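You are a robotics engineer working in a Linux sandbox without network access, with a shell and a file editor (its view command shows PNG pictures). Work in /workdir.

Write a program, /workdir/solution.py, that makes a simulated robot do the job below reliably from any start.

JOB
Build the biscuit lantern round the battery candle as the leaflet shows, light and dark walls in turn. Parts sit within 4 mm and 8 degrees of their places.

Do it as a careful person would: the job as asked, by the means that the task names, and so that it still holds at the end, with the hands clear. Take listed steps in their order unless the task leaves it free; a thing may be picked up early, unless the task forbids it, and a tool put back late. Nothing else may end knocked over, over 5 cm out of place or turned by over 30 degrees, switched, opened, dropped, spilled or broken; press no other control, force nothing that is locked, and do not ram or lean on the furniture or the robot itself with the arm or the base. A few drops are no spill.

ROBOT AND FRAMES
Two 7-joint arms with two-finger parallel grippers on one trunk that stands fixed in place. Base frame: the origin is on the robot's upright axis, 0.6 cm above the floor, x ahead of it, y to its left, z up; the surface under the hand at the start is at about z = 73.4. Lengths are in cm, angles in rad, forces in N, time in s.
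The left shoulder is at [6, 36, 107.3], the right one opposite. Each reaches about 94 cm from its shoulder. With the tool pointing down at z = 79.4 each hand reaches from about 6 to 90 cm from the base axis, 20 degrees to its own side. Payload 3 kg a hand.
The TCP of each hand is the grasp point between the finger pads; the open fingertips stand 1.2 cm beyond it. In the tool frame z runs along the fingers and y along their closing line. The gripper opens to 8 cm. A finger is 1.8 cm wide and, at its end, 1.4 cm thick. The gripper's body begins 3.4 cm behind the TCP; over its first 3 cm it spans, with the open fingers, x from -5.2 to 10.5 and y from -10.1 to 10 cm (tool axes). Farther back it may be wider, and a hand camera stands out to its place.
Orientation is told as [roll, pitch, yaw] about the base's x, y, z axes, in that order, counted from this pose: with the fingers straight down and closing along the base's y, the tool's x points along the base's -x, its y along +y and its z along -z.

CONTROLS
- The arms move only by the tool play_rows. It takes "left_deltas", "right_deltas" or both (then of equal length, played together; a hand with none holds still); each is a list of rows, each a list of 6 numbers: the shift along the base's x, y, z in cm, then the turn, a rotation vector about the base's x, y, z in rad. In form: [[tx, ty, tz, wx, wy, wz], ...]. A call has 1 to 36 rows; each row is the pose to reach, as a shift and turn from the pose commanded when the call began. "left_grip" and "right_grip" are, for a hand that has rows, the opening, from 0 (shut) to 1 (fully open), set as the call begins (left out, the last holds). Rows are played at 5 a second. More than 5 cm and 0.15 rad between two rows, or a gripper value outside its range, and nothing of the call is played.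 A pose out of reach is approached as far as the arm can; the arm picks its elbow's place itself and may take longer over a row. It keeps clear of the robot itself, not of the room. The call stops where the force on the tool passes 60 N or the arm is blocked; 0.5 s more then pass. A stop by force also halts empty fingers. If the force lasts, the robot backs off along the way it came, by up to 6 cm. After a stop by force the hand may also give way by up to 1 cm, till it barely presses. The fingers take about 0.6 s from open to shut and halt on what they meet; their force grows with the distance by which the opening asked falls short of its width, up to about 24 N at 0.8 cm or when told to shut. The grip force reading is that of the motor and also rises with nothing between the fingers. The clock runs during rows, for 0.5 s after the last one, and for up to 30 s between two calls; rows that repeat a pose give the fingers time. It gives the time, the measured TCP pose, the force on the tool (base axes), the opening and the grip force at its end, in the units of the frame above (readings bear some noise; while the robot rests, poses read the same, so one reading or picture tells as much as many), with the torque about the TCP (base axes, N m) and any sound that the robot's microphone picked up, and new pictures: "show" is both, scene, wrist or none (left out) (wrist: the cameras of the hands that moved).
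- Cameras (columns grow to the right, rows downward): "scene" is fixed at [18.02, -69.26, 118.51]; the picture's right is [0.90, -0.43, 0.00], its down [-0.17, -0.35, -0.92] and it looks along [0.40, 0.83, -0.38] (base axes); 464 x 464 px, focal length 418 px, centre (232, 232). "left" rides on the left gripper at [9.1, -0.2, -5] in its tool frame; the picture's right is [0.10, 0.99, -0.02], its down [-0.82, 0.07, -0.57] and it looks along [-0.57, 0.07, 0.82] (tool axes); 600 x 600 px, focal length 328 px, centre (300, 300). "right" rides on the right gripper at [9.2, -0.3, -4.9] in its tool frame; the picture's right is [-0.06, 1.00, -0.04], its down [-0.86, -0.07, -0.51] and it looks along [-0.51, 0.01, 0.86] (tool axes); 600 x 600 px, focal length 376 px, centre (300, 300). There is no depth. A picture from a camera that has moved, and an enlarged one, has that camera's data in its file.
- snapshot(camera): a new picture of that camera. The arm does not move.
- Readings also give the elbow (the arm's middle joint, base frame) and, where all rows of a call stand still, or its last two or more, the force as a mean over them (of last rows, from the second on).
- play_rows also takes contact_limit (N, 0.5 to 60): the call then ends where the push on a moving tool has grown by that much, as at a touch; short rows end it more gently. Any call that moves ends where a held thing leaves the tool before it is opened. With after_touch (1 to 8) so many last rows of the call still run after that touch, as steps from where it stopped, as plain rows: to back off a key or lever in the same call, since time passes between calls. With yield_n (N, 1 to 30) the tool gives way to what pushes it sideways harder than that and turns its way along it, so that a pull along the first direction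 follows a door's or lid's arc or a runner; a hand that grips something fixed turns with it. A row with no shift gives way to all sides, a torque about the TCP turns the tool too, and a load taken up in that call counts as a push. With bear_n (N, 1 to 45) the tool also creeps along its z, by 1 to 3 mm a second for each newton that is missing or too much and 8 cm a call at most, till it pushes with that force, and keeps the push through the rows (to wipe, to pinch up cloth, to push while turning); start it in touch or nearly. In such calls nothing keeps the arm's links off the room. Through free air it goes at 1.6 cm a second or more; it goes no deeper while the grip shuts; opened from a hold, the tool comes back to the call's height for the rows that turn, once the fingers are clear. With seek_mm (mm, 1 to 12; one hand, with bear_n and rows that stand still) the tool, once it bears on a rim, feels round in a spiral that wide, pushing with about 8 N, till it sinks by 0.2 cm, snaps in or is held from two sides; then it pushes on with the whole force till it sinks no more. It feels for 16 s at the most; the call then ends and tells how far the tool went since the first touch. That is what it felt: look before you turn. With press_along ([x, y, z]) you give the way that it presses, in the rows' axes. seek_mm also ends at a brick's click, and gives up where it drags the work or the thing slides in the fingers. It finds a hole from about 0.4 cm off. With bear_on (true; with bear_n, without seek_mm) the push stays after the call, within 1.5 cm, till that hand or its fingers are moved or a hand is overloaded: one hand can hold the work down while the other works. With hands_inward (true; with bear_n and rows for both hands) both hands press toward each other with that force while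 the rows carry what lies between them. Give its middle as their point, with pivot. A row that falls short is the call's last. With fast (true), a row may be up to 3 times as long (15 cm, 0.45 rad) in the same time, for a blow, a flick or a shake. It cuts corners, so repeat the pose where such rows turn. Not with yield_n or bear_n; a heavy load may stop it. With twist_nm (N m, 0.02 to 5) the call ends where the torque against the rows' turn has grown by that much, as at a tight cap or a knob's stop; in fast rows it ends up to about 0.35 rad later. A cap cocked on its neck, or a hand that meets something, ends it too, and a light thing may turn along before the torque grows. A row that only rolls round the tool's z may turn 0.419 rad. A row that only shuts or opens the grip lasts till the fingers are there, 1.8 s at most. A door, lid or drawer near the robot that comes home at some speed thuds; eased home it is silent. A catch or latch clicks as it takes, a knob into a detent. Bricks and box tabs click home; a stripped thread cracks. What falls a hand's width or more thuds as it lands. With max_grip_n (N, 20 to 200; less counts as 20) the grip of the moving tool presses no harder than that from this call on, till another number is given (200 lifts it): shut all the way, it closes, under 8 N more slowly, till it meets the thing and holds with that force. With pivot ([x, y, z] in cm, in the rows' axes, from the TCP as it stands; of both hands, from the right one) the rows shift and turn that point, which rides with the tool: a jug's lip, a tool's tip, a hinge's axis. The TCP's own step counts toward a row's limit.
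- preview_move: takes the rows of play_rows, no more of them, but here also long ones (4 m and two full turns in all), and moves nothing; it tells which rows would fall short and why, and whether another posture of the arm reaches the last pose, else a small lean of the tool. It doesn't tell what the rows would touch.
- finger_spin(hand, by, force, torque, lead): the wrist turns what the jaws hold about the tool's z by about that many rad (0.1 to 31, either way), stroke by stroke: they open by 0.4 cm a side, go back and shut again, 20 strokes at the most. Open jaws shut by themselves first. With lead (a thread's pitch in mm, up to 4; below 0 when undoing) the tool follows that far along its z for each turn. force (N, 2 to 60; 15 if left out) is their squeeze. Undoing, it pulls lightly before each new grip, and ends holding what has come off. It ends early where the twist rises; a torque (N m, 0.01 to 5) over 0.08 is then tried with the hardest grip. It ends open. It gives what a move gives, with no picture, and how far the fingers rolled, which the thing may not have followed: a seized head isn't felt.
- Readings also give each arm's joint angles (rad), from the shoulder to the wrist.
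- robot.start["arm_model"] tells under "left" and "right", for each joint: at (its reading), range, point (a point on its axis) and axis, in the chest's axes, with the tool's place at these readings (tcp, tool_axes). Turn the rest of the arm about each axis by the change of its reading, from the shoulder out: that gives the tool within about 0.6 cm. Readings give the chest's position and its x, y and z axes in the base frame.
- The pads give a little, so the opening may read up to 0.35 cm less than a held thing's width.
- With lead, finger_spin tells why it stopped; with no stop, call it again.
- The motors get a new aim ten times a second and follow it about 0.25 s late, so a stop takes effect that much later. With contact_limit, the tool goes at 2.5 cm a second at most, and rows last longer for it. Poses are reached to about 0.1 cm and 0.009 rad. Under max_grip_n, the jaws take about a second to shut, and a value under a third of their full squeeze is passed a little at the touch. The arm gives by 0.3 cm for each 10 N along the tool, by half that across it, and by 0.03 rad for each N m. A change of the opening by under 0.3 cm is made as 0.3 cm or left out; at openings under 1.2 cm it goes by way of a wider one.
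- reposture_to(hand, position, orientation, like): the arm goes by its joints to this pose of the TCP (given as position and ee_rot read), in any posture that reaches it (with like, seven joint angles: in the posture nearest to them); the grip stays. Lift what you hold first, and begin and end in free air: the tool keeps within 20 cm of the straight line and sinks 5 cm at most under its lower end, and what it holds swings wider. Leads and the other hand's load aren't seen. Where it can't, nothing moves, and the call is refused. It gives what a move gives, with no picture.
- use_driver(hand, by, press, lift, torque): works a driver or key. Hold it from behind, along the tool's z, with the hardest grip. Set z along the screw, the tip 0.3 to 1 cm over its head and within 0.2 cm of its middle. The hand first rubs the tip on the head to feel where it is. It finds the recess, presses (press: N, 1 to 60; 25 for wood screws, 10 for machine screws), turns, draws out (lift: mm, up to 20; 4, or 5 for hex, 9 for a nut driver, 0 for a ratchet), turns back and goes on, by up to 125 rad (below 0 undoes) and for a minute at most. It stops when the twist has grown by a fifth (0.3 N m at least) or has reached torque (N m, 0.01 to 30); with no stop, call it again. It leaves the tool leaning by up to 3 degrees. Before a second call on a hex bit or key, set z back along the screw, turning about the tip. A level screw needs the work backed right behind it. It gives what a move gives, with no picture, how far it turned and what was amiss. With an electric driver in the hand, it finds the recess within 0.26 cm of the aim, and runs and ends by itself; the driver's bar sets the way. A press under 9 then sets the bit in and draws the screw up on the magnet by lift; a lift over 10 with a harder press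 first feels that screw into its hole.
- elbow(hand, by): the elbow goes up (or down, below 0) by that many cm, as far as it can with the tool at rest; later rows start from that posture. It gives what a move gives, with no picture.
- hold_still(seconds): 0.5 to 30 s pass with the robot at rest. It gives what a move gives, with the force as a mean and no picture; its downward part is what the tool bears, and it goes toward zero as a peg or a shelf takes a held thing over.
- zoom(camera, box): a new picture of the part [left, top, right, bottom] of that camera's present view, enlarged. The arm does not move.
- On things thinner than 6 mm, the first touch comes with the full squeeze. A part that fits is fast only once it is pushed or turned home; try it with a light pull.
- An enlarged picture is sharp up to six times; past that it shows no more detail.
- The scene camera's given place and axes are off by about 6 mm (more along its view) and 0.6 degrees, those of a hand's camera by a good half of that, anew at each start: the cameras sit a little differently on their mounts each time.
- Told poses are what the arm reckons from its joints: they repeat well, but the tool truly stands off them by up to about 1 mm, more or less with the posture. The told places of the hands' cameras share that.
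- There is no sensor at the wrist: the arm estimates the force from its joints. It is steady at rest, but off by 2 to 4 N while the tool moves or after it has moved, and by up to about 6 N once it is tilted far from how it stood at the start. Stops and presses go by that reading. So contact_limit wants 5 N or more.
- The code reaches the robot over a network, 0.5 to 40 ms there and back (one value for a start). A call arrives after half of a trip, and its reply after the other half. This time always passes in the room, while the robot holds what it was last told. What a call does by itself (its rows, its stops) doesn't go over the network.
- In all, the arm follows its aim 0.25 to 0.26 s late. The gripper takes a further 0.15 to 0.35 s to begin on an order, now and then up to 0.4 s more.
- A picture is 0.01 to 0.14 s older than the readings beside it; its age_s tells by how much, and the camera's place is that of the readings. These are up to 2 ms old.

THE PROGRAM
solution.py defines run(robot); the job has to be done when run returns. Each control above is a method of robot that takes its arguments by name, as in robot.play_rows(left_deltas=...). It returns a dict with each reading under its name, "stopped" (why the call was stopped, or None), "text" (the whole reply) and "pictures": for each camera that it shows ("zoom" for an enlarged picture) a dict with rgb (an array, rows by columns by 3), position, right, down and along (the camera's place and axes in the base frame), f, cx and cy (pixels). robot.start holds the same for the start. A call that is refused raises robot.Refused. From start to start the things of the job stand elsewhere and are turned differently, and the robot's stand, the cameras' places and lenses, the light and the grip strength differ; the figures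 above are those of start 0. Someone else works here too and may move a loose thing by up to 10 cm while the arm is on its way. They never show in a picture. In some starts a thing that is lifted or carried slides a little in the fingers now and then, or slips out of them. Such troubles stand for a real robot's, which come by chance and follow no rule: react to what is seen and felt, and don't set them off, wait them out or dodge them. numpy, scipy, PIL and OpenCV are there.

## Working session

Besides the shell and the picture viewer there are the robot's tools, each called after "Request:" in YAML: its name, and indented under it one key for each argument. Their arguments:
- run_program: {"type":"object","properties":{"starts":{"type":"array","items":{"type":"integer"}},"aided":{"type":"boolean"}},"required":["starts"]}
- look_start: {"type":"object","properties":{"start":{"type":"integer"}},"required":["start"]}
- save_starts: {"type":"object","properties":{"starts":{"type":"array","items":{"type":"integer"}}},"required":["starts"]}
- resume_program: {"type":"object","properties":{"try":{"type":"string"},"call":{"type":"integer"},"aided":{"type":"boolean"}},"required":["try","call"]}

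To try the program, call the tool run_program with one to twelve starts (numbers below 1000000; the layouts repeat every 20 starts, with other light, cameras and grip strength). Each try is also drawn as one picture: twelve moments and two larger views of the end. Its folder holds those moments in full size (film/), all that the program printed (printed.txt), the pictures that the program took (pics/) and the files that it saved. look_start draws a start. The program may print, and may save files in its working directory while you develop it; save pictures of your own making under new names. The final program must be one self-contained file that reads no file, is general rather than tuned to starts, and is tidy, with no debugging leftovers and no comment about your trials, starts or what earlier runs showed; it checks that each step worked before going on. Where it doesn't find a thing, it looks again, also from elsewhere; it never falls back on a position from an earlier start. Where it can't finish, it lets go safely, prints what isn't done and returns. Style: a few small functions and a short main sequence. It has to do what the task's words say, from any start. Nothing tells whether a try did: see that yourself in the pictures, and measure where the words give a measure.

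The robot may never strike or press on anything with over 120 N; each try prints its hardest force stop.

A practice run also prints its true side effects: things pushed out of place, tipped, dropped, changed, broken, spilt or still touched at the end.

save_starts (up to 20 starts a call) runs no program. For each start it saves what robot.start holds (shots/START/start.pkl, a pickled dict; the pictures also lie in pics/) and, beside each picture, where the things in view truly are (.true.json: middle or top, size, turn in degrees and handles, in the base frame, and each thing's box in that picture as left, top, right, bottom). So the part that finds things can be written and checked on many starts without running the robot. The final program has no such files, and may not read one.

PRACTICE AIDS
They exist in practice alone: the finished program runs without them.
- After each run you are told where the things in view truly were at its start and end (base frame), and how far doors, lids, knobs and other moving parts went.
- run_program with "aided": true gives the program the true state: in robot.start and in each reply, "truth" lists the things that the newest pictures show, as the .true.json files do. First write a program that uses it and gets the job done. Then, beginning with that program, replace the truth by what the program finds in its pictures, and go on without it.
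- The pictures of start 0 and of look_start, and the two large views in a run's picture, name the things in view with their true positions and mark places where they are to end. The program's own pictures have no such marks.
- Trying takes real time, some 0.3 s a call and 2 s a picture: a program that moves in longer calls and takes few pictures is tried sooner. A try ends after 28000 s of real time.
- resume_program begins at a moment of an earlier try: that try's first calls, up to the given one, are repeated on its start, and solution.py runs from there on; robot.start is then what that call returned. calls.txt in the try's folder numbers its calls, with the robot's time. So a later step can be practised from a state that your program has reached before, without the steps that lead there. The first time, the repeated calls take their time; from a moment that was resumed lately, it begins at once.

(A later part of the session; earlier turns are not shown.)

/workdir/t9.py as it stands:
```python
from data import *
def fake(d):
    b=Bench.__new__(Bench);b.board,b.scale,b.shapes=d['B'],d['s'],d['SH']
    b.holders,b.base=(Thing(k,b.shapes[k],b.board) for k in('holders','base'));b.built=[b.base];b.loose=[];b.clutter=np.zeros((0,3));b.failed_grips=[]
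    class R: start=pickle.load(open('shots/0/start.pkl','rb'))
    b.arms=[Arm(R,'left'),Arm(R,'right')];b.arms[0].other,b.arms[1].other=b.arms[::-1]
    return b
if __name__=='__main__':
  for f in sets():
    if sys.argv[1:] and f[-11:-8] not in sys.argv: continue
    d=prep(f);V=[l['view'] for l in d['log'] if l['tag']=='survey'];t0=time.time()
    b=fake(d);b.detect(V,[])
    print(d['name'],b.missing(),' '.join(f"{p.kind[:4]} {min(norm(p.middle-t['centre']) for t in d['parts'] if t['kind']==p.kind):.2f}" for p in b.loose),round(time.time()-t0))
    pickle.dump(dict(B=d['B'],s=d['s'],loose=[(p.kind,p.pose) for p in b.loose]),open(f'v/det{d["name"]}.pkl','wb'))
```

```bash
cd /workdir; cat src/i_job.py; cat dev/log.py; cat t11.py
```

```text
# ---------------------------------------------------------------- looking

def travel(bench, arm, goal, gap=None):
    """Take the hand, and what it holds, over everything on the bench to above the goal."""
    points = arm.points(max(arm.gap, gap or 0))
    if arm.held:
        points = np.vstack([points, moved(arm.hold, arm.held.shape.points[::3])])
    way = arm.path([arm.aim, arm.aim, goal], 1.5)
    swept = np.concatenate([moved(way, points), arm.forearm(arm.solve(way)[2])], axis=1)
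    height = np.max(way[:, 2, 3] + Relief(bench, bench.without(arm.held)).rise(swept)) + 1.5
    start, end = (raised(pose, max(0, height - pose[2, 3])) for pose in (arm.aim, goal))
    arm.move(start, start, start, end, end, pace=3, gap=gap)


def look_round(bench, target, headings, distance, radius=None):
    """Views of the target from these sides, taken by the nearer arm."""
    arm = min(bench.arms, key=lambda arm: norm(arm.shoulder - target))
    arm.other.park()
    if abs(arm.joints[2]) > 0.7:
        arm.park()
    views = []
    for heading in headings:
        travel(bench, arm, arm.vantage(target, arm.bearing(target) + arm.sign * heading, distance), gap=8)
        views.append(arm.picture(target, radius) if radius else arm.picture())
    return views


def survey(bench, guesses=()):
    """Find the loose parts: look over the whole board, each time from other places, then closely at doubtful ones."""
    views, turn, outward = [], 0.45 * np.sin(2.0 * bench.surveys), 4 * (bench.surveys % 3)
    bench.surveys += 1
    for arm in sorted(bench.arms, key=lambda arm: -norm(arm.aim - arm.home)):
        arm.other.park()
        for x, y, heading in (-4, 3, 0), (-10, 22, 0), (-12, 20, -1.57), (8, 18, -1.57):
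            target = moved(bench.board, [[x, (y + outward) * arm.sign, 0]])[0]
            arm.play([arm.vantage(target, (heading + turn) * arm.sign, 37)] * 2, pace=4)
            views.append(arm.picture())
    if len(bench.built) == 1 and not bench.refit(bench.base, views[::4], SLIDING):
        base = bench.base
        base.pose = Survey(views, bench.board).peaks("base", base.shape, rests("base", base.shape, 0, False), 1)[0][1]
        bench.refit(base, views[::4], 2 * SLIDING, tries=4)
    guesses, bench.loose = bench.loose + list(guesses), []
    doubts, seen = bench.detect(views, guesses), []
    for part in doubts:
        if len(seen) < 5 and bench.wants(part) and all(norm(part.middle - place) > 2.5 for place in seen):
            seen.append(part.middle)
            bench.detect(look_round(bench, part.middle, (1.2, 0, -1.5), 30, part.shape.radius + 4), [part])


def inspect(bench, part):
    """Fit the part's model to views from close by; near a side of the board, also see what stands beside it."""
    place = moved(inv(bench.board), [part.middle])[0]
    if place[2] < 3.6 and bench.beyond(place)[1] > -7:
        ground = part.middle - place[2] * Z
        points = level_outlines(look_round(bench, ground, (1.5, 0, -1.5, -3), 36), ground)
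        keep = bench.beyond(moved(inv(bench.board), points))[:, 1] > 1.2
        for thing in bench.loose:
            keep &= cKDTree(moved(thing.pose, thing.shape.points) / [1, 1, 2]).query(points / [1, 1, 2])[0] > 1
        bench.clutter = points[keep]
    views = look_round(bench, part.middle, (-1.5, 0), 26, part.shape.radius + 2)
    if not bench.refit(part, views, LEANING, tries=6, least=0.5):
        raise Trouble(f"the {part.kind} is not where it was seen")
    if "wall" in part.kind and part.pose[2, 2] < 0.99 and upside_down(part, bench.scale, views):
        part.pose = part.pose @ frame(2 * part.shape.middle, np.pi * Y)
    return views


# ---------------------------------------------------------------- handling

def pick(bench, arm, part, tool, views):
    """Check from just above that the part is still there, take it and lift it."""
    hold, width = inv(tool) @ part.pose, width_of(part, tool)
    above = moved(part.pose, part.shape.corners)[:, 2].max() + 2.5 - tool[2, 3]
    if width < 1:
        arm.poise(width)
    bench.failed_grips.append(tool)
    arm.move(raised(tool, above), raised(tool, above), pace=0.45, contact_limit=9)
    view = arm.picture()
    if not bench.refit(part, [view], STILL) or not bench.refit(part, views + [view], STILL):
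        raise Trouble(f"the {part.kind} has moved")
    tool = frame((part.pose @ inv(hold) - tool)[:3, 3] * [1, 1, 0]) @ tool
    arm.move(tool, tool, pace=0.35, contact_limit=9)
    if not arm.pinch(width, once=part.pose[2, 2] > 0.9 and (part.kind == "crescent" or part.kind in FLAT and width > 1)):
        arm.jaws(width + OPENING)
        raise Trouble(f"the grip on the {part.kind} failed")
    bench.failed_grips.pop()
    arm.held, arm.hold = part, inv(arm.pose) @ part.pose
    arm.move(raised(tool, 2.5), pace=0.6)


def locate(bench, arm, site):
    """See with both cameras how the part lies in the fingers and where its bearer stands."""
    part = arm.held
    mouth = site.bearer.pose[:3, 3] if site.depth else part.middle
    views = [arm.picture(), arm.other.picture((part.middle + mouth) / 2, norm(part.middle - mouth) / 2 + 7)]
    if site.depth and not bench.refit(site.bearer, views, SLIDING if site.bearer is bench.base else STILL, 4, 0.33):
        raise Trouble(f"the {site.bearer.kind} is not where it was seen")
    axes, lever = arm.pose[:3, :3], part.pose[:3, 3] - arm.pose[:3, 3]
    give = np.block([[axes, np.cross(axes.T, lever).T], [0 * axes, axes]]) * [0.25, 0.06, 0.3, 0.015, 0.06, 0.015]
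    if not any(bench.refit(part, views, give * wider, 12, least) for wider, least in ((1, 0.58), (2.5, 0.42))):
        raise Trouble(f"the {part.kind} does not show in the fingers")
    arm.hold = inv(arm.pose) @ part.pose


def place(bench, arm, site, seat):
    """Line the held part up over the seat, lower it, and let go once the cameras show that it has gone in."""
    def tool(height):
        return raised(site.bearer.pose @ seat @ inv(arm.hold), height)

    part = arm.held
    travel(bench, arm, tool(site.depth + 1))
    locate(bench, arm, site)
    for _ in range(4):
        arm.move(tool((arm.pose - tool(0))[2, 3]), tool(site.depth + 0.8), tool(site.depth + 0.8), pace=1)
        locate(bench, arm, site)
        short = Relief(bench, bench.without(part)).strain(tool(0)[None], arm.points(arm.gap + LETTING_GO))[0][0]
        arm.move(tool(site.depth + 0.35), pace=0.3)
        arm.play([tool(short - 0.05)] * 2, pace=0.2, contact_limit=8)
        locate(bench, arm, site)
        if (arm.pose - tool(short))[2, 3] < 0.25:
            return let_go(arm)
        arm.move(raised(arm.aim, (tool(site.depth + 0.8) - arm.aim)[2, 3]), pace=0.5)
    raise Trouble(f"the {part.kind} does not go into its seat")


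def let_go(arm):
    part, arm.held = arm.held, None
    arm.jaws(width_of(part, arm.pose) + LETTING_GO)
    above = moved(part.pose, part.shape.corners)[:, 2].max() + 2.5 - arm.aim[2, 3]
    arm.move(arm.aim, raised(arm.aim, above), raised(arm.aim, above), pace=0.6)


def seated(bench, arm, part, site, seat):
    """Whether the cameras show the part, let go, in its seat."""
    views = [arm.picture(), arm.other.picture(part.middle, 9)]
    if site.depth:
        bench.refit(site.bearer, views, SLIDING if site.bearer is bench.base else STILL)
    part.pose = site.bearer.pose @ seat
    return bench.refit(part, views, 1.5 * STILL, tries=4) and site.holds(part)


def carry(bench, part, site, route, views):
    """Take the part to the site with one arm while the other one watches."""
    _, arm, tool, seat = route
    arm.other.park()
    travel(bench, arm, tool, gap=width_of(part, tool) + OPENING)
    hold = inv(tool) @ part.pose
    arm.other.play([outlook(bench, arm, part, raised(site.bearer.pose @ seat @ inv(hold), site.depth), hold)], 4, gap=8)
    pick(bench, arm, part, tool, views)
    place(bench, arm, site, seat)
    if not seated(bench, arm, part, site, seat):
        raise Trouble(f"the {part.kind} does not sit right")
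    travel(bench, arm, arm.aim)


def advance(bench, part, site=None, depth=0):
    """Bring the part to the site, or else it or a neighbour that is in the way aside; gives whether it is there."""
    views = inspect(bench, part)
    if site and site.holds(part):
        return True
    for goal in [site] * bool(site) + rest_sites(bench, part):
        route = plan(bench, part, goal)
        if route:
            carry(bench, part, goal, route, views)
            return goal is site
        neighbour = depth < 2 and blocker(bench, part, goal)
        if neighbour:
            return advance(bench, neighbour, depth=depth + 1)
    raise Trouble(f"the {part.kind} cannot be gripped where it is")


def stand_back(bench):
    """Set down what a hand still holds and lift both hands clear."""
    for arm in bench.arms:
        if arm.held and arm.feel() < TOUCH:
            arm.held = None
        arm.play([raised(arm.aim, 2)] * 2, pace=0.6)
        for site in rest_sites(bench, arm.held) if arm.held else []:
            site.slide = 2.0
            seat = best_ending(arm, Relief(bench, bench.without(arm.held)), site, arm.hold[None], 0, arm.gap)[2]
            if seat is not None:
                goal = bench.board @ seat @ inv(arm.hold)
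                arm.other.park()
                travel(bench, arm, goal)
                arm.play([goal], pace=0.3, contact_limit=8)
                let_go(arm)
                break
        travel(bench, arm, arm.aim)


def add(bench, kind):
    """Build one part of this kind in, looking afresh and trying again after any trouble."""
    trouble = None
    for _ in range(12):
        try:
            site = site_for(bench, kind)
            if trouble:
                stand_back(bench)
                survey(bench, [bench.thing(kind, site.bearer.pose @ seat) for seat in site.seats[:STEPS.count(kind)]])
            trouble = None
            parts = [part for part in bench.loose if part.kind == kind]
            if not parts:
                raise Trouble(f"no {kind} was found")
            part = min(parts, key=lambda part: -99 if site.holds(part) else (plan(bench, part, site) or [99])[0])
            if advance(bench, part, site):
                bench.loose.remove(part)
                return bench.built.append(part)
        except Trouble as error:
            trouble = error
            print(f"Trouble: {error}")
    raise trouble or Trouble(f"no room could be made for the {kind}")


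def make_room(bench):
    """Set aside, while they can still be reached, the parts that the lantern would hem in."""
    for kind in STEPS[STEPS.index("roof"):-1]:
        for _ in range(3):
            try:
                for part in [part for part in bench.loose if part.kind == kind and hemmed_in(bench, part)]:
                    advance(bench, part)
            except Trouble as error:
                print(f"Trouble: {error}")
                stand_back(bench)
                survey(bench)


def run(robot):
    left, right = arms = [Arm(robot, "left"), Arm(robot, "right")]
    left.other, right.other = right, left
    steps, bench = list(STEPS), None
    try:
        bench = Bench(arms)
        while bench.missing() and bench.surveys < 3:
            survey(bench)
        make_room(bench)
        while steps:
            add(bench, steps[0])
            steps.pop(0)
        print("The lantern is built.")
    except (Trouble, robot.Refused) as error:
        print(f"Not done: {', '.join(steps)} ({error})")
        with contextlib.suppress(Trouble):
            if bench:
                stand_back(bench)
    for arm in arms:
        arm.park()


# ======== development harness
import pickle,time,traceback
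np.set_printoptions(precision=2,suppress=True,linewidth=200)
_J=[];_o=[None];_T=[0];_n=[0];_R=[];_V=[];_last=[None];_np=[0]
def L(*a): print(f'{_T[0]:6.1f} c{_n[0]}',*a,file=_o[0],flush=True)
def tw(T): x=twist_of(T);return '['+' '.join(f'{v:.2f}' for v in x[:3])+' | '+' '.join(f'{v:.1f}' for v in np.degrees(x[3:]))+']'
class Spy:
    def __init__(s,r): s.r=r;s.start=r.start;s.Refused=r.Refused
    def __getattr__(s,n):
        def f(**k):
            d=getattr(s.r,n)(**k);_n[0]+=1;_T[0]=d.get('time_s',_T[0])
            if 'time_s' in d: _last[0]=d
            snd=[l for l in d['text'].split('\n') if 'sound' in l.lower() or 'thud' in l.lower()]
            if max(d.get('left_finger_force',0),d.get('right_finger_force',0))>6.5 and max(_J[-1][4]['left_finger_force'],_J[-1][4]['right_finger_force'])<6.5: L('SQUEEZE',[d[a+b] for a in('left','right') for b in('_finger_gap','_finger_force')])
            if 'time_s' in d: _J.append((_n[0],d['time_s'],n,{q:v for q,v in k.items() if 'deltas' not in q},{q:v for q,v in d.items() if q[:4] in('left','righ')}))
            if n=='reposture_to': L('REPOSTURE',k['hand'],_J[-2][4][k['hand']+'_joint angles'],d[k['hand']+'_joint angles'],d['stopped'])
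            if snd: L('SOUND',snd)
            return d
        return f
def wrap(owner,name,after=None,before=None):
    get=(lambda:owner[name]) if isinstance(owner,dict) else (lambda:getattr(owner,name));f=get()
    def g(*a,**k):
        b=before(*a,**k) if before else None
        r=f(*a,**k)
        if after: after(r,b,*a,**k)
        return r
    if isinstance(owner,dict): owner[name]=g
    else: setattr(owner,name,g)
G=globals();_fits=[]
def _pic(v,b,arm,*a):
    v.id=len(_V);_V.append(dict(call=_n[0],side=arm.side,pose=v.pose,f=v.f,cx=v.centre[0]+.5,cy=v.centre[1]+.5,white=v.white,screens=[s.astype(np.float32) for s in v.screens],jpg=cv2.imencode('.jpg',v.rgb[...,::-1].astype(np.uint8),[1,97,cv2.IMWRITE_JPEG_SAMPLING_FACTOR,cv2.IMWRITE_JPEG_SAMPLING_FACTOR_444])[1]))
wrap(Arm,'picture',_pic)
wrap(G,'fit',lambda r,b,*a,**k:_fits.append(r))
wrap(G,'likeness',lambda r,b,kind,shape,pose,*a:_fits.append((pose,r)))
def _rb(bench,t,*a,**k): _fits.clear();return t.pose,[(x.kind,x.pose) for x in bench.without(t)]
def _ra(r,b,bench,t,views,give,*a,**k):
    if t not in bench.without(): return
    pose=_fits[-1][0];q=max(f[1] for f in _fits[:-1])
    _R.append(dict(kind=t.kind,before=b[0],after=pose,others=b[1],views=[v.id for v in views],give=give,r=r,q=q))
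    d=frame(t.shape.middle);D=np.eye(4);D[:3,:3]=pose[:3,:3]@b[0][:3,:3].T;D[:3,3]=(pose@d-b[0]@d)[:3,3]
    L(f'   fit#{len(_R)-1} {t.kind} q{q:.2f} col{_fits[-1][1]:.2f} n{len(_fits)-1}',tw(D),'' if r else 'FAIL')
wrap(Bench,'refit',_ra,_rb)
def _play(r,b,arm,goals,pace,gap=None,**k):
    if r or k: L('  play',arm.side,k,'miss',tw(inv(goals[-1])@arm.pose),'gap',arm.gap,arm.squeeze,'F',np.array(_last[0][arm.side+'_wrist_force']),r or '')
    if r: L('  TEXT',[l for l in _last[0]['text'].split('\n') if l[:5] not in('left_','time_','chest') and l[:6]!='right_'],arm.split(arm.pose),_last[0][arm.side+'_joint angles'])
wrap(Arm,'play_once',_play)
def _plan(r,b,bench,part,site,*a):
    if not r: return L('plan',part.kind,None,f'{time.process_time()-b:.1f}s')
    c,arm,tool,seat=r;L('plan',part.kind,f'cost {c:.2f}',arm.side,arm.split(tool),arm.split(site.bearer.pose@seat@inv(part.pose)@tool),f'{time.process_time()-b:.1f}s')
wrap(G,'plan',_plan,lambda *a:time.process_time())
def _det(r,b,bench,views,guesses):
    _R.append(dict(kind='survey',views=[v.id for v in views],others=[(x.kind,x.pose) for x in bench.without()],built=[(x.kind,x.pose) for x in bench.built],known=b[0],guesses=b[1]))
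    L(f'survey#{len(_R)-1}',[(p.kind[:5],*p.middle.round(1).tolist(),int(np.degrees(np.arccos(min(1,p.pose[2,2]))))) for p in bench.loose[len(b[0]):]]+[(len(views),)],'MISSING' if bench.missing() else '',bench.missing())
wrap(Bench,'detect',_det,lambda b,v,g:([(x.kind,x.pose) for x in b.loose],[(x.kind,x.pose) for x in g]))
wrap(G,'level_outlines',lambda r,b,views,m:(_R.append(dict(kind='scan',views=[v.id for v in views],target=m,points=r.astype(np.float32))),L(f'scan#{len(_R)-1}',len(r))))
wrap(G,'upside_down',lambda r,b,*a:L('UPSIDE_DOWN',r))
wrap(G,'locate',lambda r,b,bench,arm,*a,**k:L('  slip',tw(arm.hold@inv(b))),lambda bench,arm,*a,**k:arm.hold)
wrap(G,'seated',lambda r,b,bench,arm,part,site,seat:L('SEATED' if r else 'NOT SEATED',part.kind,tw(inv(site.bearer.pose@seat)@part.pose)))
wrap(Arm,'feel',lambda r,b,arm:L('  feel',arm.gap,round(r,1)))
wrap(Arm,'pinch',lambda r,b,arm,w,once:L('PINCH',f'{w:.2f}',arm.gap,arm.squeeze,r,f'{_T[0]-b:.0f}s'),lambda *a,**k:_T[0])
_B=[]
wrap(Bench,'__init__',lambda r,b,s,*a:(_B.append(s),L('base',tw(s.board),s.scale,[a.white for a in s.arms])))
wrap(Trouble,'__init__',lambda r,b,s,*a:L('TROUBLE',*a))
_run=run
def run(robot):
    _o[0]=open('log.txt','w');t0=time.time()
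    try: _run(Spy(robot))
    except Exception: print(traceback.format_exc()[-900:])
    pickle.dump(dict(J=_J,R=_R,V=_V,s=_B[0].scale if _B else 1,board=_B[0].board if _B else None),open('log.pkl','wb'))
    L('real',time.time()-t0,'cpu',time.process_time())
import data as D
from t9 import *
out=[]
ln=lambda T:int(round(np.degrees(np.arccos(min(1,-T[2,2])))))
def carry(b,part,site,r,views):
    c,arm,tool,seat=r;hold=inv(tool)@part.pose;end=site.bearer.pose@seat@inv(hold)
    arm.aim=raised(tool,10);o=outlook(b,arm,part,raised(end,site.depth),hold)
    s=f"{part.kind[:2]}:{arm.side[0]}{ln(tool)}/{ln(end)}"+('E' if part.kind in FLAT and width_of(part,tool)>2 else '')+('!W' if norm(o-arm.other.home)<1 else '')+(f'${c:.1f}' if c>2 else '')
    if not site.depth: s='ASIDE('+s+('L' if seat[2,2]<.5 else '')+')'
    if not site.depth or c>2 or '!' in s or ALL: out.append(s)
    part.pose=site.bearer.pose@seat
ALL=False
D.carry=carry;D.inspect=lambda *a:[];D.stand_back=lambda *a:None
class Stop(Exception): pass
def stop(*a): raise Stop
def dry(b,steps=STEPS,room=True):
    out.clear();D.print=lambda *a:out.append(str(a[0]).upper());D.survey=lambda *a:None
    if room: make_room(b)
    D.survey=stop
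    try:
        for k in steps: add(b,k)
    except (Stop,Trouble): out.append('FAILED');return False
    return True
SH={}
def shapes(s):
    if s not in SH: SH[s]={k:Shape(*[g*s for g in v]) for k,v in SOLIDS.items()}
    return SH[s]
def settle(b,kind,xy,heading):
    e=b.beyond(np.array(xy));i=e.argmax();T=frame([*xy,0])@spun(heading);r=b.shapes[kind].corners[:,0].max()
    if e[i]>r-.3: return raised(T,-1.2*b.scale)
    if e[i]>0:
        n=np.eye(3)[i]*np.sign(xy[i]-BOARD_MIDDLE[i]);a=np.arcsin(min(.65,1.2/(r+e[i])));p=np.r_[xy,0]-e[i]*n
        return frame(p,a*np.cross(Z,n))@frame(-p)@T
    return T
def clear(b,t,gap):
    P=moved(t.pose,t.shape.corners if 'wall' not in t.kind else t.shape.points[::5])[:,:2]
    return all(cKDTree(moved(o.pose,o.shape.points)[:,:2]).query(P)[0].min()>(gap if o.kind!='holders' else .1) for o in b.without())
def synth(seed):
    g=np.random.default_rng(seed);s=g.choice([.925,.96,1.]);U=g.uniform
    b=fake(dict(B=frame([U(58,77),U(-6,20),U(73.7,75.7)],U(-.13,.13)*Z),s=s,SH=shapes(s)))
    def put(kind,f,gap):
        while True:
            t=b.thing(kind,b.board@f())
            if clear(b,t,gap) and t.middle[0]<89: return b.loose.append(t)
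    for i,(x,y) in enumerate([(x,y) for x in(-10.4,-2.6,5.2) for y in(16.4,25)]):
        put(g.permutation(b.missing()[1:7-i])[0] if 0 else str(g.choice([k for k in b.missing() if 'wall' in k])),lambda:frame([s*x+U(-2.7,2.7),s*y+U(-2.3,2.3),0])@spun(np.pi/2+U(-.35,.35)),1)
    put('roof',lambda:frame([s*7+U(-5,4),-23*s+U(-7,7),0])@spun(U(0,6)),.8)
    put('crescent',lambda:frame([-15*s+U(-3,3),-26*s+U(-3,3),0])@spun(U(0,6)),.8)
    for k in 'candle','large ring','small ring','dome': put(k,lambda:settle(b,k,[s*U(-21.5,16.5),s*U(-33,28)],U(0,6)),.8)
    return b
def where(b): return ' '.join(f"{p.kind[:2]}({q[0]:.0f},{q[1]:.0f})" for p in b.loose if 'wall' not in p.kind for q in moved(inv(b.board),[p.middle]))
if __name__=='__main__':
  for n in range(int(sys.argv[1]),int(sys.argv[2])):
    if 100<=n<120:
        if not glob.glob(f'v/det{n}.pkl'): continue
        d=pickle.load(open(f'v/det{n}.pkl','rb'));d['SH']=shapes(d['s']);b=fake(d);b.loose=[b.thing(k,T) for k,T in d['loose']]
    else: b=synth(n)
    w=where(b);ok=dry(b)
    if out: print(n,*out,'' if ok else f'{b.board[:2,3].round()} {w}',flush=True)
```

```bash
cd /workdir; cat t9.py; cat data.py; cat sv.py; cat show.py; cat build.sh; ./build.sh dev/log.py; python3 -m pyflakes solution.py 2>&1 | head
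```

```text
from data import *
def fake(d):
    b=Bench.__new__(Bench);b.board,b.scale,b.shapes=d['B'],d['s'],d['SH']
    b.holders,b.base=(Thing(k,b.shapes[k],b.board) for k in('holders','base'));b.built=[b.base];b.loose=[];b.clutter=np.zeros((0,3));b.failed_grips=[]
    class R: start=pickle.load(open('shots/0/start.pkl','rb'))
    b.arms=[Arm(R,'left'),Arm(R,'right')];b.arms[0].other,b.arms[1].other=b.arms[::-1]
    return b
if __name__=='__main__':
  for f in sets():
    if sys.argv[1:] and f[-11:-8] not in sys.argv: continue
    d=prep(f);V=[l['view'] for l in d['log'] if l['tag']=='survey'];t0=time.time()
    b=fake(d);b.detect(V,[])
    print(d['name'],b.missing(),' '.join(f"{p.kind[:4]} {min(norm(p.middle-t['centre']) for t in d['parts'] if t['kind']==p.kind):.2f}" for p in b.loose),round(time.time()-t0))
    pickle.dump(dict(B=d['B'],s=d['s'],loose=[(p.kind,p.pose) for p in b.loose]),open(f'v/det{d["name"]}.pkl','wb'))
import glob,pickle,sys,time
exec(''.join(open(f).read() for f in sorted(glob.glob('src/*.py'))))
from mont import mont
np.set_printoptions(precision=2,suppress=True,linewidth=170)
NAMES={'battery candle':'candle','star wall':'star wall','arch wall':'arch wall','lantern roof':'roof','large ring biscuit':'large ring','small ring biscuit':'small ring','meringue dome':'dome','crescent topper':'crescent'}
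def sets(): return sorted(glob.glob('runs/00[68]_start1??/log.pkl'),key=lambda f:f[-11:])
def load(f):
    d=pickle.load(open(f,'rb'));d['name']=f[-11:-8]
    for l in d['log']: l['view']=View(l,l['tool']@d['mount'][l['side']],np.full(3,180.),[])
    T=[]
    for t in d['truth']:
        if t['name'] in NAMES and not any(norm(np.array(t['centre'])-u['centre'])<1 for u in T):
            t['kind']=NAMES[t['name']];t['pose']=frame(np.array(t['centre'])-t['size'][2]/2*Z,np.radians(t['yaw'])*Z);T.append(t)
    d['parts']=T
    return d
def draw(v,items,z=1,col=(0,255,0)):
    im=cv2.resize(v.rgb[...,::-1].astype(np.uint8),None,fx=z,fy=z,interpolation=cv2.INTER_CUBIC)
    for sh,T in items:
        P,_,_=sh.outline(T,v.pose[:3,3])
        for u in (v.project(moved(T,P))+.5)*z-.5:
            if abs(u).max()<3000: cv2.circle(im,tuple((u*16).astype(int).tolist()),12,col,-1,cv2.LINE_AA,4)
    return im
def prep(f):
    d=load(f);s=d['s'];B=d['B']
    d['SH']={k:Shape(*[g*s for g in v],spacing=1 if k=='board' else .25) for k,v in SOLIDS.items()}
    pts=moved(B,np.vstack([moved(frame(turn=a*Z),[[5.45*s,y,RAIL*s] for y in (-2,-1,0,1,2)]) for a in circle(6)]))
    for side in('left','right'):
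      for tag in ('cal','survey'):
        w=np.percentile(np.vstack([l['view'].colours(l['view'].project(pts))*180 for l in d['log'] if l['tag']==tag and l['side']==side]),75,axis=0)
        for l in d['log']:
            if l['side']==side and (l['tag'] in('survey','first'))==(tag=='survey'):l['view'].white=w
    return d
import sys,re
# short view of a log: plans, troubles, walls in surveys
for l in open(sys.argv[1]):
    if 'survey#' in l: print(l[:22],re.findall(r"\('(?:%s)[^)]*\)"%(sys.argv[2] if sys.argv[2:] else 'star|arch'),l),l[l.rindex(')]')+2:].strip())
    elif re.search('TROUBLE|SEATED|FAIL|SOUND|TEXT|SQUEEZE',l) and 'None' not in l: print(l.rstrip()[:170])
from data import *
def openrun(run,start):
    d=pickle.load(open(f'runs/{int(run):03d}_start{start}/log.pkl','rb'))
    d['SH']={k:Shape(*[g*d['s'] for g in v]) for k,v in SOLIDS.items()}
    def view(i):
        v=d['V'][i];return View(dict(v,rgb=cv2.imdecode(v['jpg'],1)[...,::-1]),v['pose'],v['white'],v['screens'])
    d['view']=view;return d
def overlay(v,sh,T,screens,size=480):
    P=moved(T,sh.outline(T,v.pose[:3,3],v.screens+screens)[0]);u=v.project(moved(T,sh.corners))
    c=np.clip((u.min(0)+u.max(0))/2,0,600);h=min(np.ptp(u,axis=0).max()*.7+15,300);k=size/2/h
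    im=cv2.warpAffine((v.rgb[...,::-1]/255)**.75*255,np.array([[k,0,size/2-k*c[0]],[0,k,size/2-k*c[1]]]),(size,size)).astype(np.uint8)
    for p in (v.project(P)-c)*k+size/2:
        if abs(p).max()<3000: cv2.circle(im,tuple((p*16).astype(int).tolist()),8,(0,255,0),-1,cv2.LINE_AA,4)
    return im
if __name__=='__main__':
    ims=[];lab=[]
    for a in sys.argv[1:]:
        if ':' in a: d=openrun(*a.split(':'));nm=a;continue
        r=d['R'][int(a)]
        for i in r['views']:
            v=d['view'](i)
            if r['kind']=='survey': ims.append(draw(v,[(d['SH'][k],T) for k,T in r['others'][2:]]))
            else: ims.append(overlay(v,d['SH'][r['kind']],r['after'],[moved(T,d['SH'][k].triangles) for k,T in r['others']]))
            lab.append(f"{nm} #{a} {r['kind']} {r.get('q',0):.2f}")
    mont(ims,'v/a.jpg',min(4,len(ims)),400,lab)
#!/bin/sh
cat src/*.py "$@" > solution.py && python3 -c "import solution"
python3.13: No module named pyflakes
```

```bash
cd /workdir; export OMP_NUM_THREADS=1; (timeout 280 python3 t9.py 109 115 > v/o1.txt 2>&1 &) ; timeout 280 python3 t9.py 105 114; sleep 3; cat v/o1.txt
```

```text
105 [] cand 0.13 dome 0.05 roof 0.07 smal 0.10 larg 0.09 cres 0.07 star 0.05 star 0.07 star 0.05 arch 0.05 arch 0.07 arch 0.11 13
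114 [] smal 0.08 cand 0.03 dome 0.09 roof 0.06 star 0.02 larg 0.10 cres 0.09 star 0.03 arch 0.03 star 0.02 arch 0.04 arch 0.15 13
109 ['dome'] cand 0.10 smal 0.03 larg 0.06 roof 0.06 star 0.07 arch 0.04 star 0.07 star 0.08 arch 0.07 arch 0.10 cres 0.14 15
115 [] smal 0.05 roof 0.12 dome 0.09 larg 0.06 cand 0.18 star 0.08 arch 0.07 star 0.05 cres 0.06 arch 0.04 star 0.04 arch 0.07 12
```

Request:
run_program:
  starts: [305,309,315,317,310,311,312,313]

```text
start 305: the program ran to its end; ended at 941 s after 624 calls; force stops 0; side effects: none; picture: runs/018_start305/film.png
truly, at the start (base frame, cm): battery candle middle [45.7, -0.3, 75.5], turned -88.0 degrees; star wall middle [55.4, 23.2, 78.7], turned 104.0 degrees; arch wall middle [63.2, 24.6, 78.7], turned 100.0 degrees; star wall middle [72.5, 15.4, 78.7], turned -93.0 degrees; arch wall middle [63.2, 14.6, 78.7], turned 103.0 degrees; star wall middle [74.3, 23.4, 78.7], turned 89.0 degrees; arch wall middle [57.2, 16.3, 78.7], turned -93.0 degrees; lantern roof middle [71.3, -18.3, 77.7], turned -86.0 degrees; large ring biscuit middle [55.6, -29.3, 75.0], turned 58.0 degrees; small ring biscuit middle [47.2, -11.6, 75.1], turned 99.0 degrees; meringue dome middle [50.8, 26.3, 75.6], turned -88.0 degrees; crescent topper middle [49.3, -25.9, 77.4], turned 60.0 degrees; cookie pack middle [55.7, -37.5, 78.0], turned -99.0 degrees; cookie pack middle [71.6, -38.9, 75.1], turned -123.0 degrees; lantern base middle [66.4, 0.3, 75.9], turned -93.0 degrees; wooden parts board middle [64.4, 0.4, 74.6], turned -93.0 degrees
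truly, at the end (base frame, cm): battery candle middle [66.4, 0.2, 78.0], turned -28.0 degrees; star wall middle [68.8, 4.1, 80.5], turned 147.0 degrees; arch wall middle [63.8, -3.6, 80.5], turned 146.0 degrees; star wall middle [61.7, 0.6, 80.5], turned -93.0 degrees; arch wall middle [64.3, 4.4, 80.5], turned -154.0 degrees; star wall middle [68.4, -3.9, 80.5], turned -153.0 degrees; arch wall middle [70.9, -0.1, 80.5], turned -94.0 degrees; lantern roof middle [66.4, 0.2, 87.2], turned -92.0 degrees; large ring biscuit middle [66.4, 0.1, 86.0], turned 78.0 degrees; small ring biscuit middle [66.4, 0.2, 87.3], turned 98.0 degrees; meringue dome middle [66.4, 0.2, 88.9], turned -162.0 degrees; crescent topper middle [66.4, 0.2, 91.0], turned 88.0 degrees; cookie pack middle [55.7, -37.5, 78.0], turned -99.0 degrees; cookie pack middle [48.0, -48.9, 75.1], turned -86.0 degrees; cookie pack middle [61.1, -48.5, 75.1], turned -95.0 degrees; brown carton left bottom flap middle [48.3, -62.3, 74.4], turned to 0.0 degrees (shut 90.0, open 0.0)
truly, parts that move: brown carton left bottom flap turns from 90 (shut) to 0 (open) degrees: 0 at the start, 0 to 0 on the way, 0 at the end
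The lantern is built.

start 309: the program ran to its end; ended at 974 s after 646 calls; force stops 0; side effects: none; picture: runs/018_start309/film.png
truly, at the start (base frame, cm): battery candle middle [79.3, 9.7, 77.3], turned 106.0 degrees; star wall middle [64.1, 28.4, 79.8], turned 74.0 degrees; arch wall middle [55.9, 28.5, 79.8], turned 66.0 degrees; star wall middle [62.5, 18.6, 79.8], turned 95.0 degrees; arch wall middle [56.9, 18.6, 79.8], turned 84.0 degrees; star wall middle [70.4, 26.0, 79.8], turned 77.0 degrees; arch wall middle [70.0, 17.1, 79.8], turned 93.0 degrees; lantern roof middle [69.7, -20.5, 78.8], turned -104.0 degrees; large ring biscuit middle [49.7, 10.3, 76.3], turned 169.0 degrees; small ring biscuit middle [45.4, -9.7, 76.3], turned -138.0 degrees; meringue dome middle [80.5, 1.0, 76.3], turned 92.0 degrees; crescent topper middle [47.6, -22.3, 78.5], turned -102.0 degrees; cookie pack middle [65.6, -36.4, 78.9], turned -89.0 degrees; folded teal t-shirt middle [69.9, 51.3, 77.5], turned -95.0 degrees; lantern base middle [65.0, 2.4, 77.1], turned -96.0 degrees; wooden parts board middle [63.2, 2.6, 75.8], turned -96.0 degrees
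truly, at the end (base frame, cm): battery candle middle [65.0, 2.5, 79.1], turned 47.0 degrees; star wall middle [67.7, 6.1, 81.6], turned -36.0 degrees; arch wall middle [62.4, -1.2, 81.6], turned -36.0 degrees; star wall middle [60.5, 2.9, 81.6], turned 84.0 degrees; arch wall middle [63.2, 6.5, 81.6], turned -156.0 degrees; star wall middle [66.8, -1.7, 81.6], turned 24.0 degrees; arch wall middle [69.5, 1.9, 81.6], turned 83.0 degrees; lantern roof middle [65.0, 2.4, 88.2], turned -96.0 degrees; large ring biscuit middle [65.0, 2.4, 87.0], turned 157.0 degrees; small ring biscuit middle [65.0, 2.4, 88.2], turned -137.0 degrees; meringue dome middle [64.9, 2.4, 89.9], turned 108.0 degrees; crescent topper middle [65.0, 2.5, 91.9], turned -97.0 degrees; cookie pack middle [45.3, -43.2, 76.4], turned -104.0 degrees; cookie pack middle [46.2, -34.5, 76.4], turned -106.0 degrees; cookie pack middle [56.8, -47.7, 76.4], turned -93.0 degrees; brown carton left bottom flap middle [43.9, -59.1, 75.6], turned to 0.0 degrees (shut 90.0, open 0.0)
truly, parts that move: brown carton left wall turns from 90 (shut) to 0 (open) degrees: 2 at the start, 2 to 2 on the way, 2 at the end; brown carton left bottom flap turns from 90 (shut) to 0 (open) degrees: 0 at the start, 0 to 0 on the way, 0 at the end
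The lantern is built.

start 315: the program ran to its end; ended at 1530 s after 1014 calls; force stops 0; side effects: lantern moon was dropped, not set down; picture: runs/018_start315/film.png
truly, at the start (base frame, cm): battery candle middle [63.7, 20.0, 76.2], turned 76.0 degrees; star wall middle [75.0, 12.5, 78.8], turned -92.0 degrees; arch wall middle [68.9, 20.6, 78.8], turned 80.0 degrees; star wall middle [65.5, 10.8, 78.8], turned 93.0 degrees; arch wall middle [59.6, 21.6, 78.8], turned 88.0 degrees; star wall middle [74.0, 21.7, 78.8], turned 89.0 degrees; arch wall middle [56.9, 14.5, 78.8], turned -82.0 degrees; lantern roof middle [74.1, -19.8, 77.8], turned -170.0 degrees; large ring biscuit middle [54.5, 2.8, 75.2], turned 9.0 degrees; small ring biscuit middle [55.4, -13.6, 75.2], turned -146.0 degrees; meringue dome middle [47.8, -20.7, 75.0], turned -166.0 degrees; crescent topper middle [53.2, -30.2, 77.5], turned -47.0 degrees; lantern base middle [69.1, -3.2, 76.0], turned -92.0 degrees; cookie pack middle [56.9, -40.9, 75.9], turned 47.0 degrees; wooden parts board middle [67.1, -3.1, 74.6], turned -92.0 degrees; cookie pack middle [69.0, -40.9, 75.1], turned -114.0 degrees
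truly, at the end (base frame, cm): 
Trouble: the crescent does not sit right
Trouble: the crescent cannot be gripped where it is
Trouble: the crescent cannot be gripped where it is
Trouble: the crescent cannot be gripped where it is
Trouble: the crescent cannot be gripped where it is
Trouble: the crescent cannot be gripped where it is
Trouble: the crescent cannot be gripped where it is
Trouble: the crescent cannot be gripped where it is
Trouble: the crescent cannot be gripped where it is
Trouble: the crescent cannot be gripped where it is
Trouble: the crescent cannot be gripped where it is
Trouble: the crescent cannot be gripped where it is
Not done: crescent (the crescent cannot be gripped where it is)

start 317: the program ran to its end; ended at 2136 s after 1289 calls; force stops 0; side effects: lantern moon was dropped, not set down; picture: runs/018_start317/film.png
truly, at the start (base frame, cm): battery candle middle [58.8, 11.3, 77.9], turned 25.0 degrees; star wall middle [67.2, 11.6, 80.5], turned -95.0 degrees; arch wall middle [73.9, 20.6, 80.5], turned 72.0 degrees; star wall middle [84.4, 7.9, 80.5], turned 72.0 degrees; arch wall middle [75.1, 10.8, 80.5], turned 85.0 degrees; star wall middle [82.0, 20.0, 80.5], turned 94.0 degrees; arch wall middle [69.6, 19.2, 80.5], turned -110.0 degrees; lantern roof middle [82.8, -22.5, 79.4], turned -36.0 degrees; large ring biscuit middle [87.1, -12.7, 76.8], turned -156.0 degrees; small ring biscuit middle [71.6, -24.8, 76.8], turned 12.0 degrees; meringue dome middle [71.8, 7.2, 77.2], turned -44.0 degrees; crescent topper middle [60.5, -29.2, 79.1], turned -31.0 degrees; cookie pack middle [61.0, -43.7, 76.8], turned -82.0 degrees; lantern base middle [76.1, -5.5, 77.6], turned -95.0 degrees; wooden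 parts board middle [74.1, -5.3, 76.2], turned -95.0 degrees; folded teal t-shirt middle [80.2, 43.4, 77.9], turned -94.0 degrees
truly, at the end (base frame, cm): battery candle middle [76.0, -5.3, 79.8], turned 55.0 degrees; star wall middle [78.2, -10.1, 82.4], turned -156.0 degrees; arch wall middle [81.1, -5.9, 82.4], turned 84.0 degrees; star wall middle [78.8, -1.5, 82.4], turned -36.0 degrees; arch wall middle [74.1, -1.0, 82.4], turned -156.0 degrees; star wall middle [71.6, -4.9, 82.4], turned 84.0 degrees; arch wall middle [73.2, -9.3, 82.4], turned 144.0 degrees; lantern roof middle [76.8, -6.1, 89.4], turned -35.0 degrees; large ring biscuit middle [76.8, -6.1, 88.1], turned -152.0 degrees; small ring biscuit middle [76.8, -6.1, 89.4], turned 43.0 degrees; meringue dome middle [76.8, -6.1, 91.2], turned 50.0 degrees; crescent topper middle [68.8, -2.6, 78.0], turned 63.0 degrees; cookie pack middle [57.1, -52.9, 76.8], turned -92.0 degrees; cookie pack middle [61.0, -43.7, 76.8], turned -82.0 degrees; brown carton left bottom flap middle [55.7, -67.3, 76.0], turned to 0.0 degrees (shut 90.0, open 0.0); cookie pack middle [69.0, -54.0, 76.8], turned -97.0 degrees
truly, parts that move: brown carton left bottom flap turns from 90 (shut) to 0 (open) degrees: 0 at the start, 0 to 0 on the way, 0 at the end
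Trouble: the crescent does not sit right
Trouble: no crescent was found
Trouble: no crescent was found
Trouble: the crescent cannot be gripped where it is
Trouble: no crescent was found
Trouble: the crescent is not where it was seen
Trouble: the crescent cannot be gripped where it is
Trouble: no crescent was found
Trouble: no crescent was found
Trouble: the crescent cannot be gripped where it is
Trouble: no crescent was found
Trouble: no crescent was found
Not done: crescent (no crescent was found)

start 310: the program ran to its end; ended at 981 s after 667 calls; force stops 0; side effects: none; picture: runs/018_start310/film.png
truly, at the start (base frame, cm): battery candle middle [59.7, 21.4, 77.4], turned -102.0 degrees; star wall middle [79.0, 17.0, 79.9], turned 89.0 degrees; arch wall middle [69.4, 27.3, 79.9], turned 70.0 degrees; star wall middle [62.8, 24.5, 79.9], turned -88.0 degrees; arch wall middle [64.1, 17.3, 79.9], turned 89.0 degrees; star wall middle [79.2, 25.2, 79.9], turned 89.0 degrees; arch wall middle [71.5, 17.2, 79.9], turned -91.0 degrees; lantern roof middle [83.1, -21.1, 78.9], turned -142.0 degrees; large ring biscuit middle [66.9, -16.3, 76.4], turned 8.0 degrees; small ring biscuit middle [64.4, -25.9, 76.4], turned -145.0 degrees; meringue dome middle [54.1, -9.9, 76.3], turned -66.0 degrees; crescent topper middle [60.0, -20.8, 78.6], turned -73.0 degrees; cookie pack middle [61.9, -35.3, 78.9], turned -41.0 degrees; folded teal t-shirt middle [74.1, 51.1, 77.6], turned -90.0 degrees; folded teal t-shirt middle [74.7, 50.4, 75.6], turned -92.0 degrees; wooden parts board middle [71.7, 2.1, 75.9], turned -91.0 degrees
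truly, at the end (base frame, cm): battery candle middle [73.7, 2.1, 79.2], turned 124.0 degrees; star wall middle [69.1, 2.1, 81.7], turned 89.0 degrees; arch wall middle [71.3, -1.8, 81.7], turned -32.0 degrees; star wall middle [76.0, 5.9, 81.7], turned -32.0 degrees; arch wall middle [71.4, 6.1, 81.7], turned -151.0 degrees; star wall middle [75.7, -1.9, 81.7], turned -152.0 degrees; arch wall middle [78.1, 1.9, 81.7], turned -91.0 degrees; lantern roof middle [73.4, 2.3, 88.2], turned -31.0 degrees; large ring biscuit middle [73.4, 2.3, 87.0], turned 40.0 degrees; small ring biscuit middle [73.4, 2.3, 88.2], turned -25.0 degrees; meringue dome middle [73.4, 2.3, 89.9], turned -153.0 degrees; crescent topper middle [73.5, 2.4, 91.9], turned 89.0 degrees; cookie pack middle [56.3, -45.2, 76.5], turned -107.0 degrees; cookie pack middle [61.9, -35.3, 78.9], turned -41.0 degrees; brown carton left bottom flap middle [58.1, -61.2, 75.7], turned to 0.0 degrees (shut 90.0, open 0.0); brown carton front bottom flap middle [57.6, -64.7, 75.1], turned to 0.0 degrees (shut 90.0, open 0.0)
truly, parts that move: brown carton left bottom flap turns from 90 (shut) to 0 (open) degrees: 0 at the start, 0 to 0 on the way, 0 at the end; brown carton front bottom flap turns from 90 (shut) to 0 (open) degrees: 0 at the start, 0 to 0 on the way, 0 at the end
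The lantern is built.

start 311: the program ran to its end; ended at 1239 s after 827 calls; force stops 0; side effects: none; picture: runs/018_start311/film.png
truly, at the start (base frame, cm): battery candle middle [58.4, -4.1, 76.2], turned -47.0 degrees; star wall middle [76.6, 21.0, 78.6], turned 85.0 degrees; arch wall middle [69.2, 21.6, 78.6], turned 85.0 degrees; star wall middle [66.5, 15.5, 78.6], turned -103.0 degrees; arch wall middle [59.2, 22.7, 78.6], turned 101.0 degrees; star wall middle [63.0, 12.3, 78.6], turned 95.0 degrees; arch wall middle [74.2, 12.6, 78.6], turned 81.0 degrees; lantern roof middle [73.5, -30.2, 77.6], turned -12.0 degrees; large ring biscuit middle [49.3, -3.3, 74.7], turned -99.0 degrees; small ring biscuit middle [57.0, 1.0, 75.1], turned 41.0 degrees; meringue dome middle [80.0, 20.1, 75.6], turned -69.0 degrees; crescent topper middle [55.0, -24.6, 77.4], turned -170.0 degrees; lantern base middle [69.5, -1.8, 75.9], turned -95.0 degrees; wooden parts board middle [67.6, -1.6, 74.6], turned -95.0 degrees; cookie pack middle [69.6, -41.9, 75.2], turned -93.0 degrees; cookie pack middle [58.6, -43.1, 75.2], turned -91.0 degrees
truly, at the end (base frame, cm): battery candle middle [69.7, -1.8, 77.9], turned 74.0 degrees; star wall middle [72.1, 1.9, 80.4], turned 146.0 degrees; arch wall middle [67.7, 2.2, 80.4], turned -155.0 degrees; star wall middle [71.4, -5.9, 80.4], turned 26.0 degrees; arch wall middle [67.1, -5.5, 80.4], turned 145.0 degrees; star wall middle [65.2, -1.4, 80.4], turned 85.0 degrees; arch wall middle [74.1, -2.2, 80.4], turned 85.0 degrees; lantern roof middle [69.6, -1.7, 86.9], turned 85.0 degrees; large ring biscuit middle [69.5, -1.7, 85.7], turned -66.0 degrees; small ring biscuit middle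 [69.5, -1.8, 87.0], turned 55.0 degrees; meringue dome middle [69.6, -1.7, 88.6], turned -53.0 degrees; crescent topper middle [69.6, -1.7, 90.6], turned -97.0 degrees; cookie pack middle [48.7, -49.3, 75.2], turned -135.0 degrees; cookie pack middle [58.6, -43.1, 75.2], turned -91.0 degrees; brown carton left bottom flap middle [49.6, -63.7, 74.5], turned to 0.0 degrees (shut 90.0, open 0.0); cookie pack middle [66.1, -52.2, 76.0], turned -143.0 degrees
truly, parts that move: brown carton left bottom flap turns from 90 (shut) to 0 (open) degrees: 0 at the start, 0 to 0 on the way, 0 at the end
Trouble: the right arm stopped: stopped in row 4 (right hand): the held thing left the tool; the commanded pose is now the measured one
Trouble: the star wall does not sit right
The lantern is built.

start 312: the program ran to its end; ended at 892 s after 597 calls; force stops 0; side effects: none; picture: runs/018_start312/film.png
truly, at the start (base frame, cm): battery candle middle [52.8, 1.5, 77.7], turned 114.0 degrees; star wall middle [61.3, 34.2, 80.3], turned -82.0 degrees; arch wall middle [51.8, 35.5, 80.3], turned -87.0 degrees; star wall middle [58.2, 27.1, 80.3], turned -81.0 degrees; arch wall middle [52.2, 26.8, 80.3], turned 93.0 degrees; star wall middle [66.2, 36.8, 80.3], turned 93.0 degrees; arch wall middle [68.2, 27.6, 80.3], turned 93.0 degrees; lantern roof middle [75.2, -14.0, 79.2], turned -12.0 degrees; large ring biscuit middle [60.5, -18.6, 76.6], turned 61.0 degrees; small ring biscuit middle [57.7, -6.8, 76.6], turned -18.0 degrees; meringue dome middle [48.2, -4.9, 77.0], turned -109.0 degrees; crescent topper middle [49.7, -17.5, 79.0], turned 16.0 degrees; lantern base middle [63.5, 11.2, 77.4], turned -87.0 degrees; cookie pack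 middle [56.4, -26.9, 79.1], turned -101.0 degrees; wooden parts board middle [61.6, 11.1, 76.0], turned -87.0 degrees
truly, at the end (base frame, cm): battery candle middle [63.5, 11.2, 79.6], turned 85.0 degrees; star wall middle [66.1, 7.1, 82.2], turned 32.0 degrees; arch wall middle [61.4, 6.9, 82.2], turned -27.0 degrees; star wall middle [58.8, 10.8, 82.2], turned -86.0 degrees; arch wall middle [68.3, 11.4, 82.2], turned 93.0 degrees; star wall middle [65.7, 15.4, 82.2], turned 153.0 degrees; arch wall middle [61.0, 15.2, 82.2], turned -147.0 degrees; lantern roof middle [63.5, 11.2, 89.2], turned -27.0 degrees; large ring biscuit middle [63.5, 11.2, 88.0], turned 179.0 degrees; small ring biscuit middle [63.5, 11.2, 89.3], turned -19.0 degrees; meringue dome middle [63.4, 11.2, 91.0], turned -139.0 degrees; crescent topper middle [63.5, 11.1, 93.1], turned 93.0 degrees; cookie pack middle [50.9, -39.8, 76.6], turned -84.0 degrees; brown carton left bottom flap middle [47.4, -54.5, 75.8], turned to 0.0 degrees (shut 90.0, open 0.0); brown carton front bottom flap middle [47.5, -58.1, 75.1], turned to 0.0 degrees (shut 90.0, open 0.0); brown carton left wall middle [55.8, -53.4, 75.8], turned to 2.0 degrees (shut 90.0, open 0.0)
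truly, parts that move: brown carton left wall turns from 90 (shut) to 0 (open) degrees: 2 at the start, 2 to 2 on the way, 2 at the end; brown carton left bottom flap turns from 90 (shut) to 0 (open) degrees: 0 at the start, 0 to 0 on the way, 0 at the end; brown carton front bottom flap turns from 90 (shut) to 0 (open) degrees: 0 at the start, 0 to 0 on the way, 0 at the end
The lantern is built.

start 313: the program ran to its end; ended at 938 s after 628 calls; force stops 0; side effects: none; picture: runs/018_start313/film.png
truly, at the start (base frame, cm): 
truly, at the end (base frame, cm): battery candle middle [71.8, 4.7, 77.9], turned -51.0 degrees; star wall middle [67.0, 4.6, 80.5], turned -88.0 degrees; arch wall middle [69.2, 8.7, 80.5], turned -148.0 degrees; star wall middle [74.3, 0.7, 80.5], turned 32.0 degrees; arch wall middle [76.5, 4.8, 80.5], turned 91.0 degrees; star wall middle [74.0, 9.0, 80.5], turned 152.0 degrees; arch wall middle [69.6, 0.5, 80.5], turned 152.0 degrees; lantern roof middle [71.8, 4.8, 87.5], turned -88.0 degrees; large ring biscuit middle [71.9, 4.8, 86.2], turned 5.0 degrees; small ring biscuit middle [71.8, 4.8, 87.5], turned 49.0 degrees; meringue dome middle [71.8, 4.8, 89.2], turned 76.0 degrees; crescent topper middle [71.8, 4.8, 91.3], turned -88.0 degrees; cookie pack middle [57.7, -42.1, 75.0], turned -110.0 degrees; cookie pack middle [63.3, -34.0, 75.0], turned -110.0 degrees; brown carton left bottom flap middle [59.6, -59.1, 74.2], turned to 0.0 degrees (shut 90.0, open 0.0); brown carton front bottom flap middle [59.3, -62.7, 73.5], turned to 0.0 degrees (shut 90.0, open 0.0)
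truly, parts that move: brown carton left bottom flap turns from 90 (shut) to 0 (open) degrees: 0 at the start, 0 to 0 on the way, 0 at the end; brown carton front bottom flap turns from 90 (shut) to 0 (open) degrees: 0 at the start, 0 to 0 on the way, 0 at the end
The lantern is built.
```

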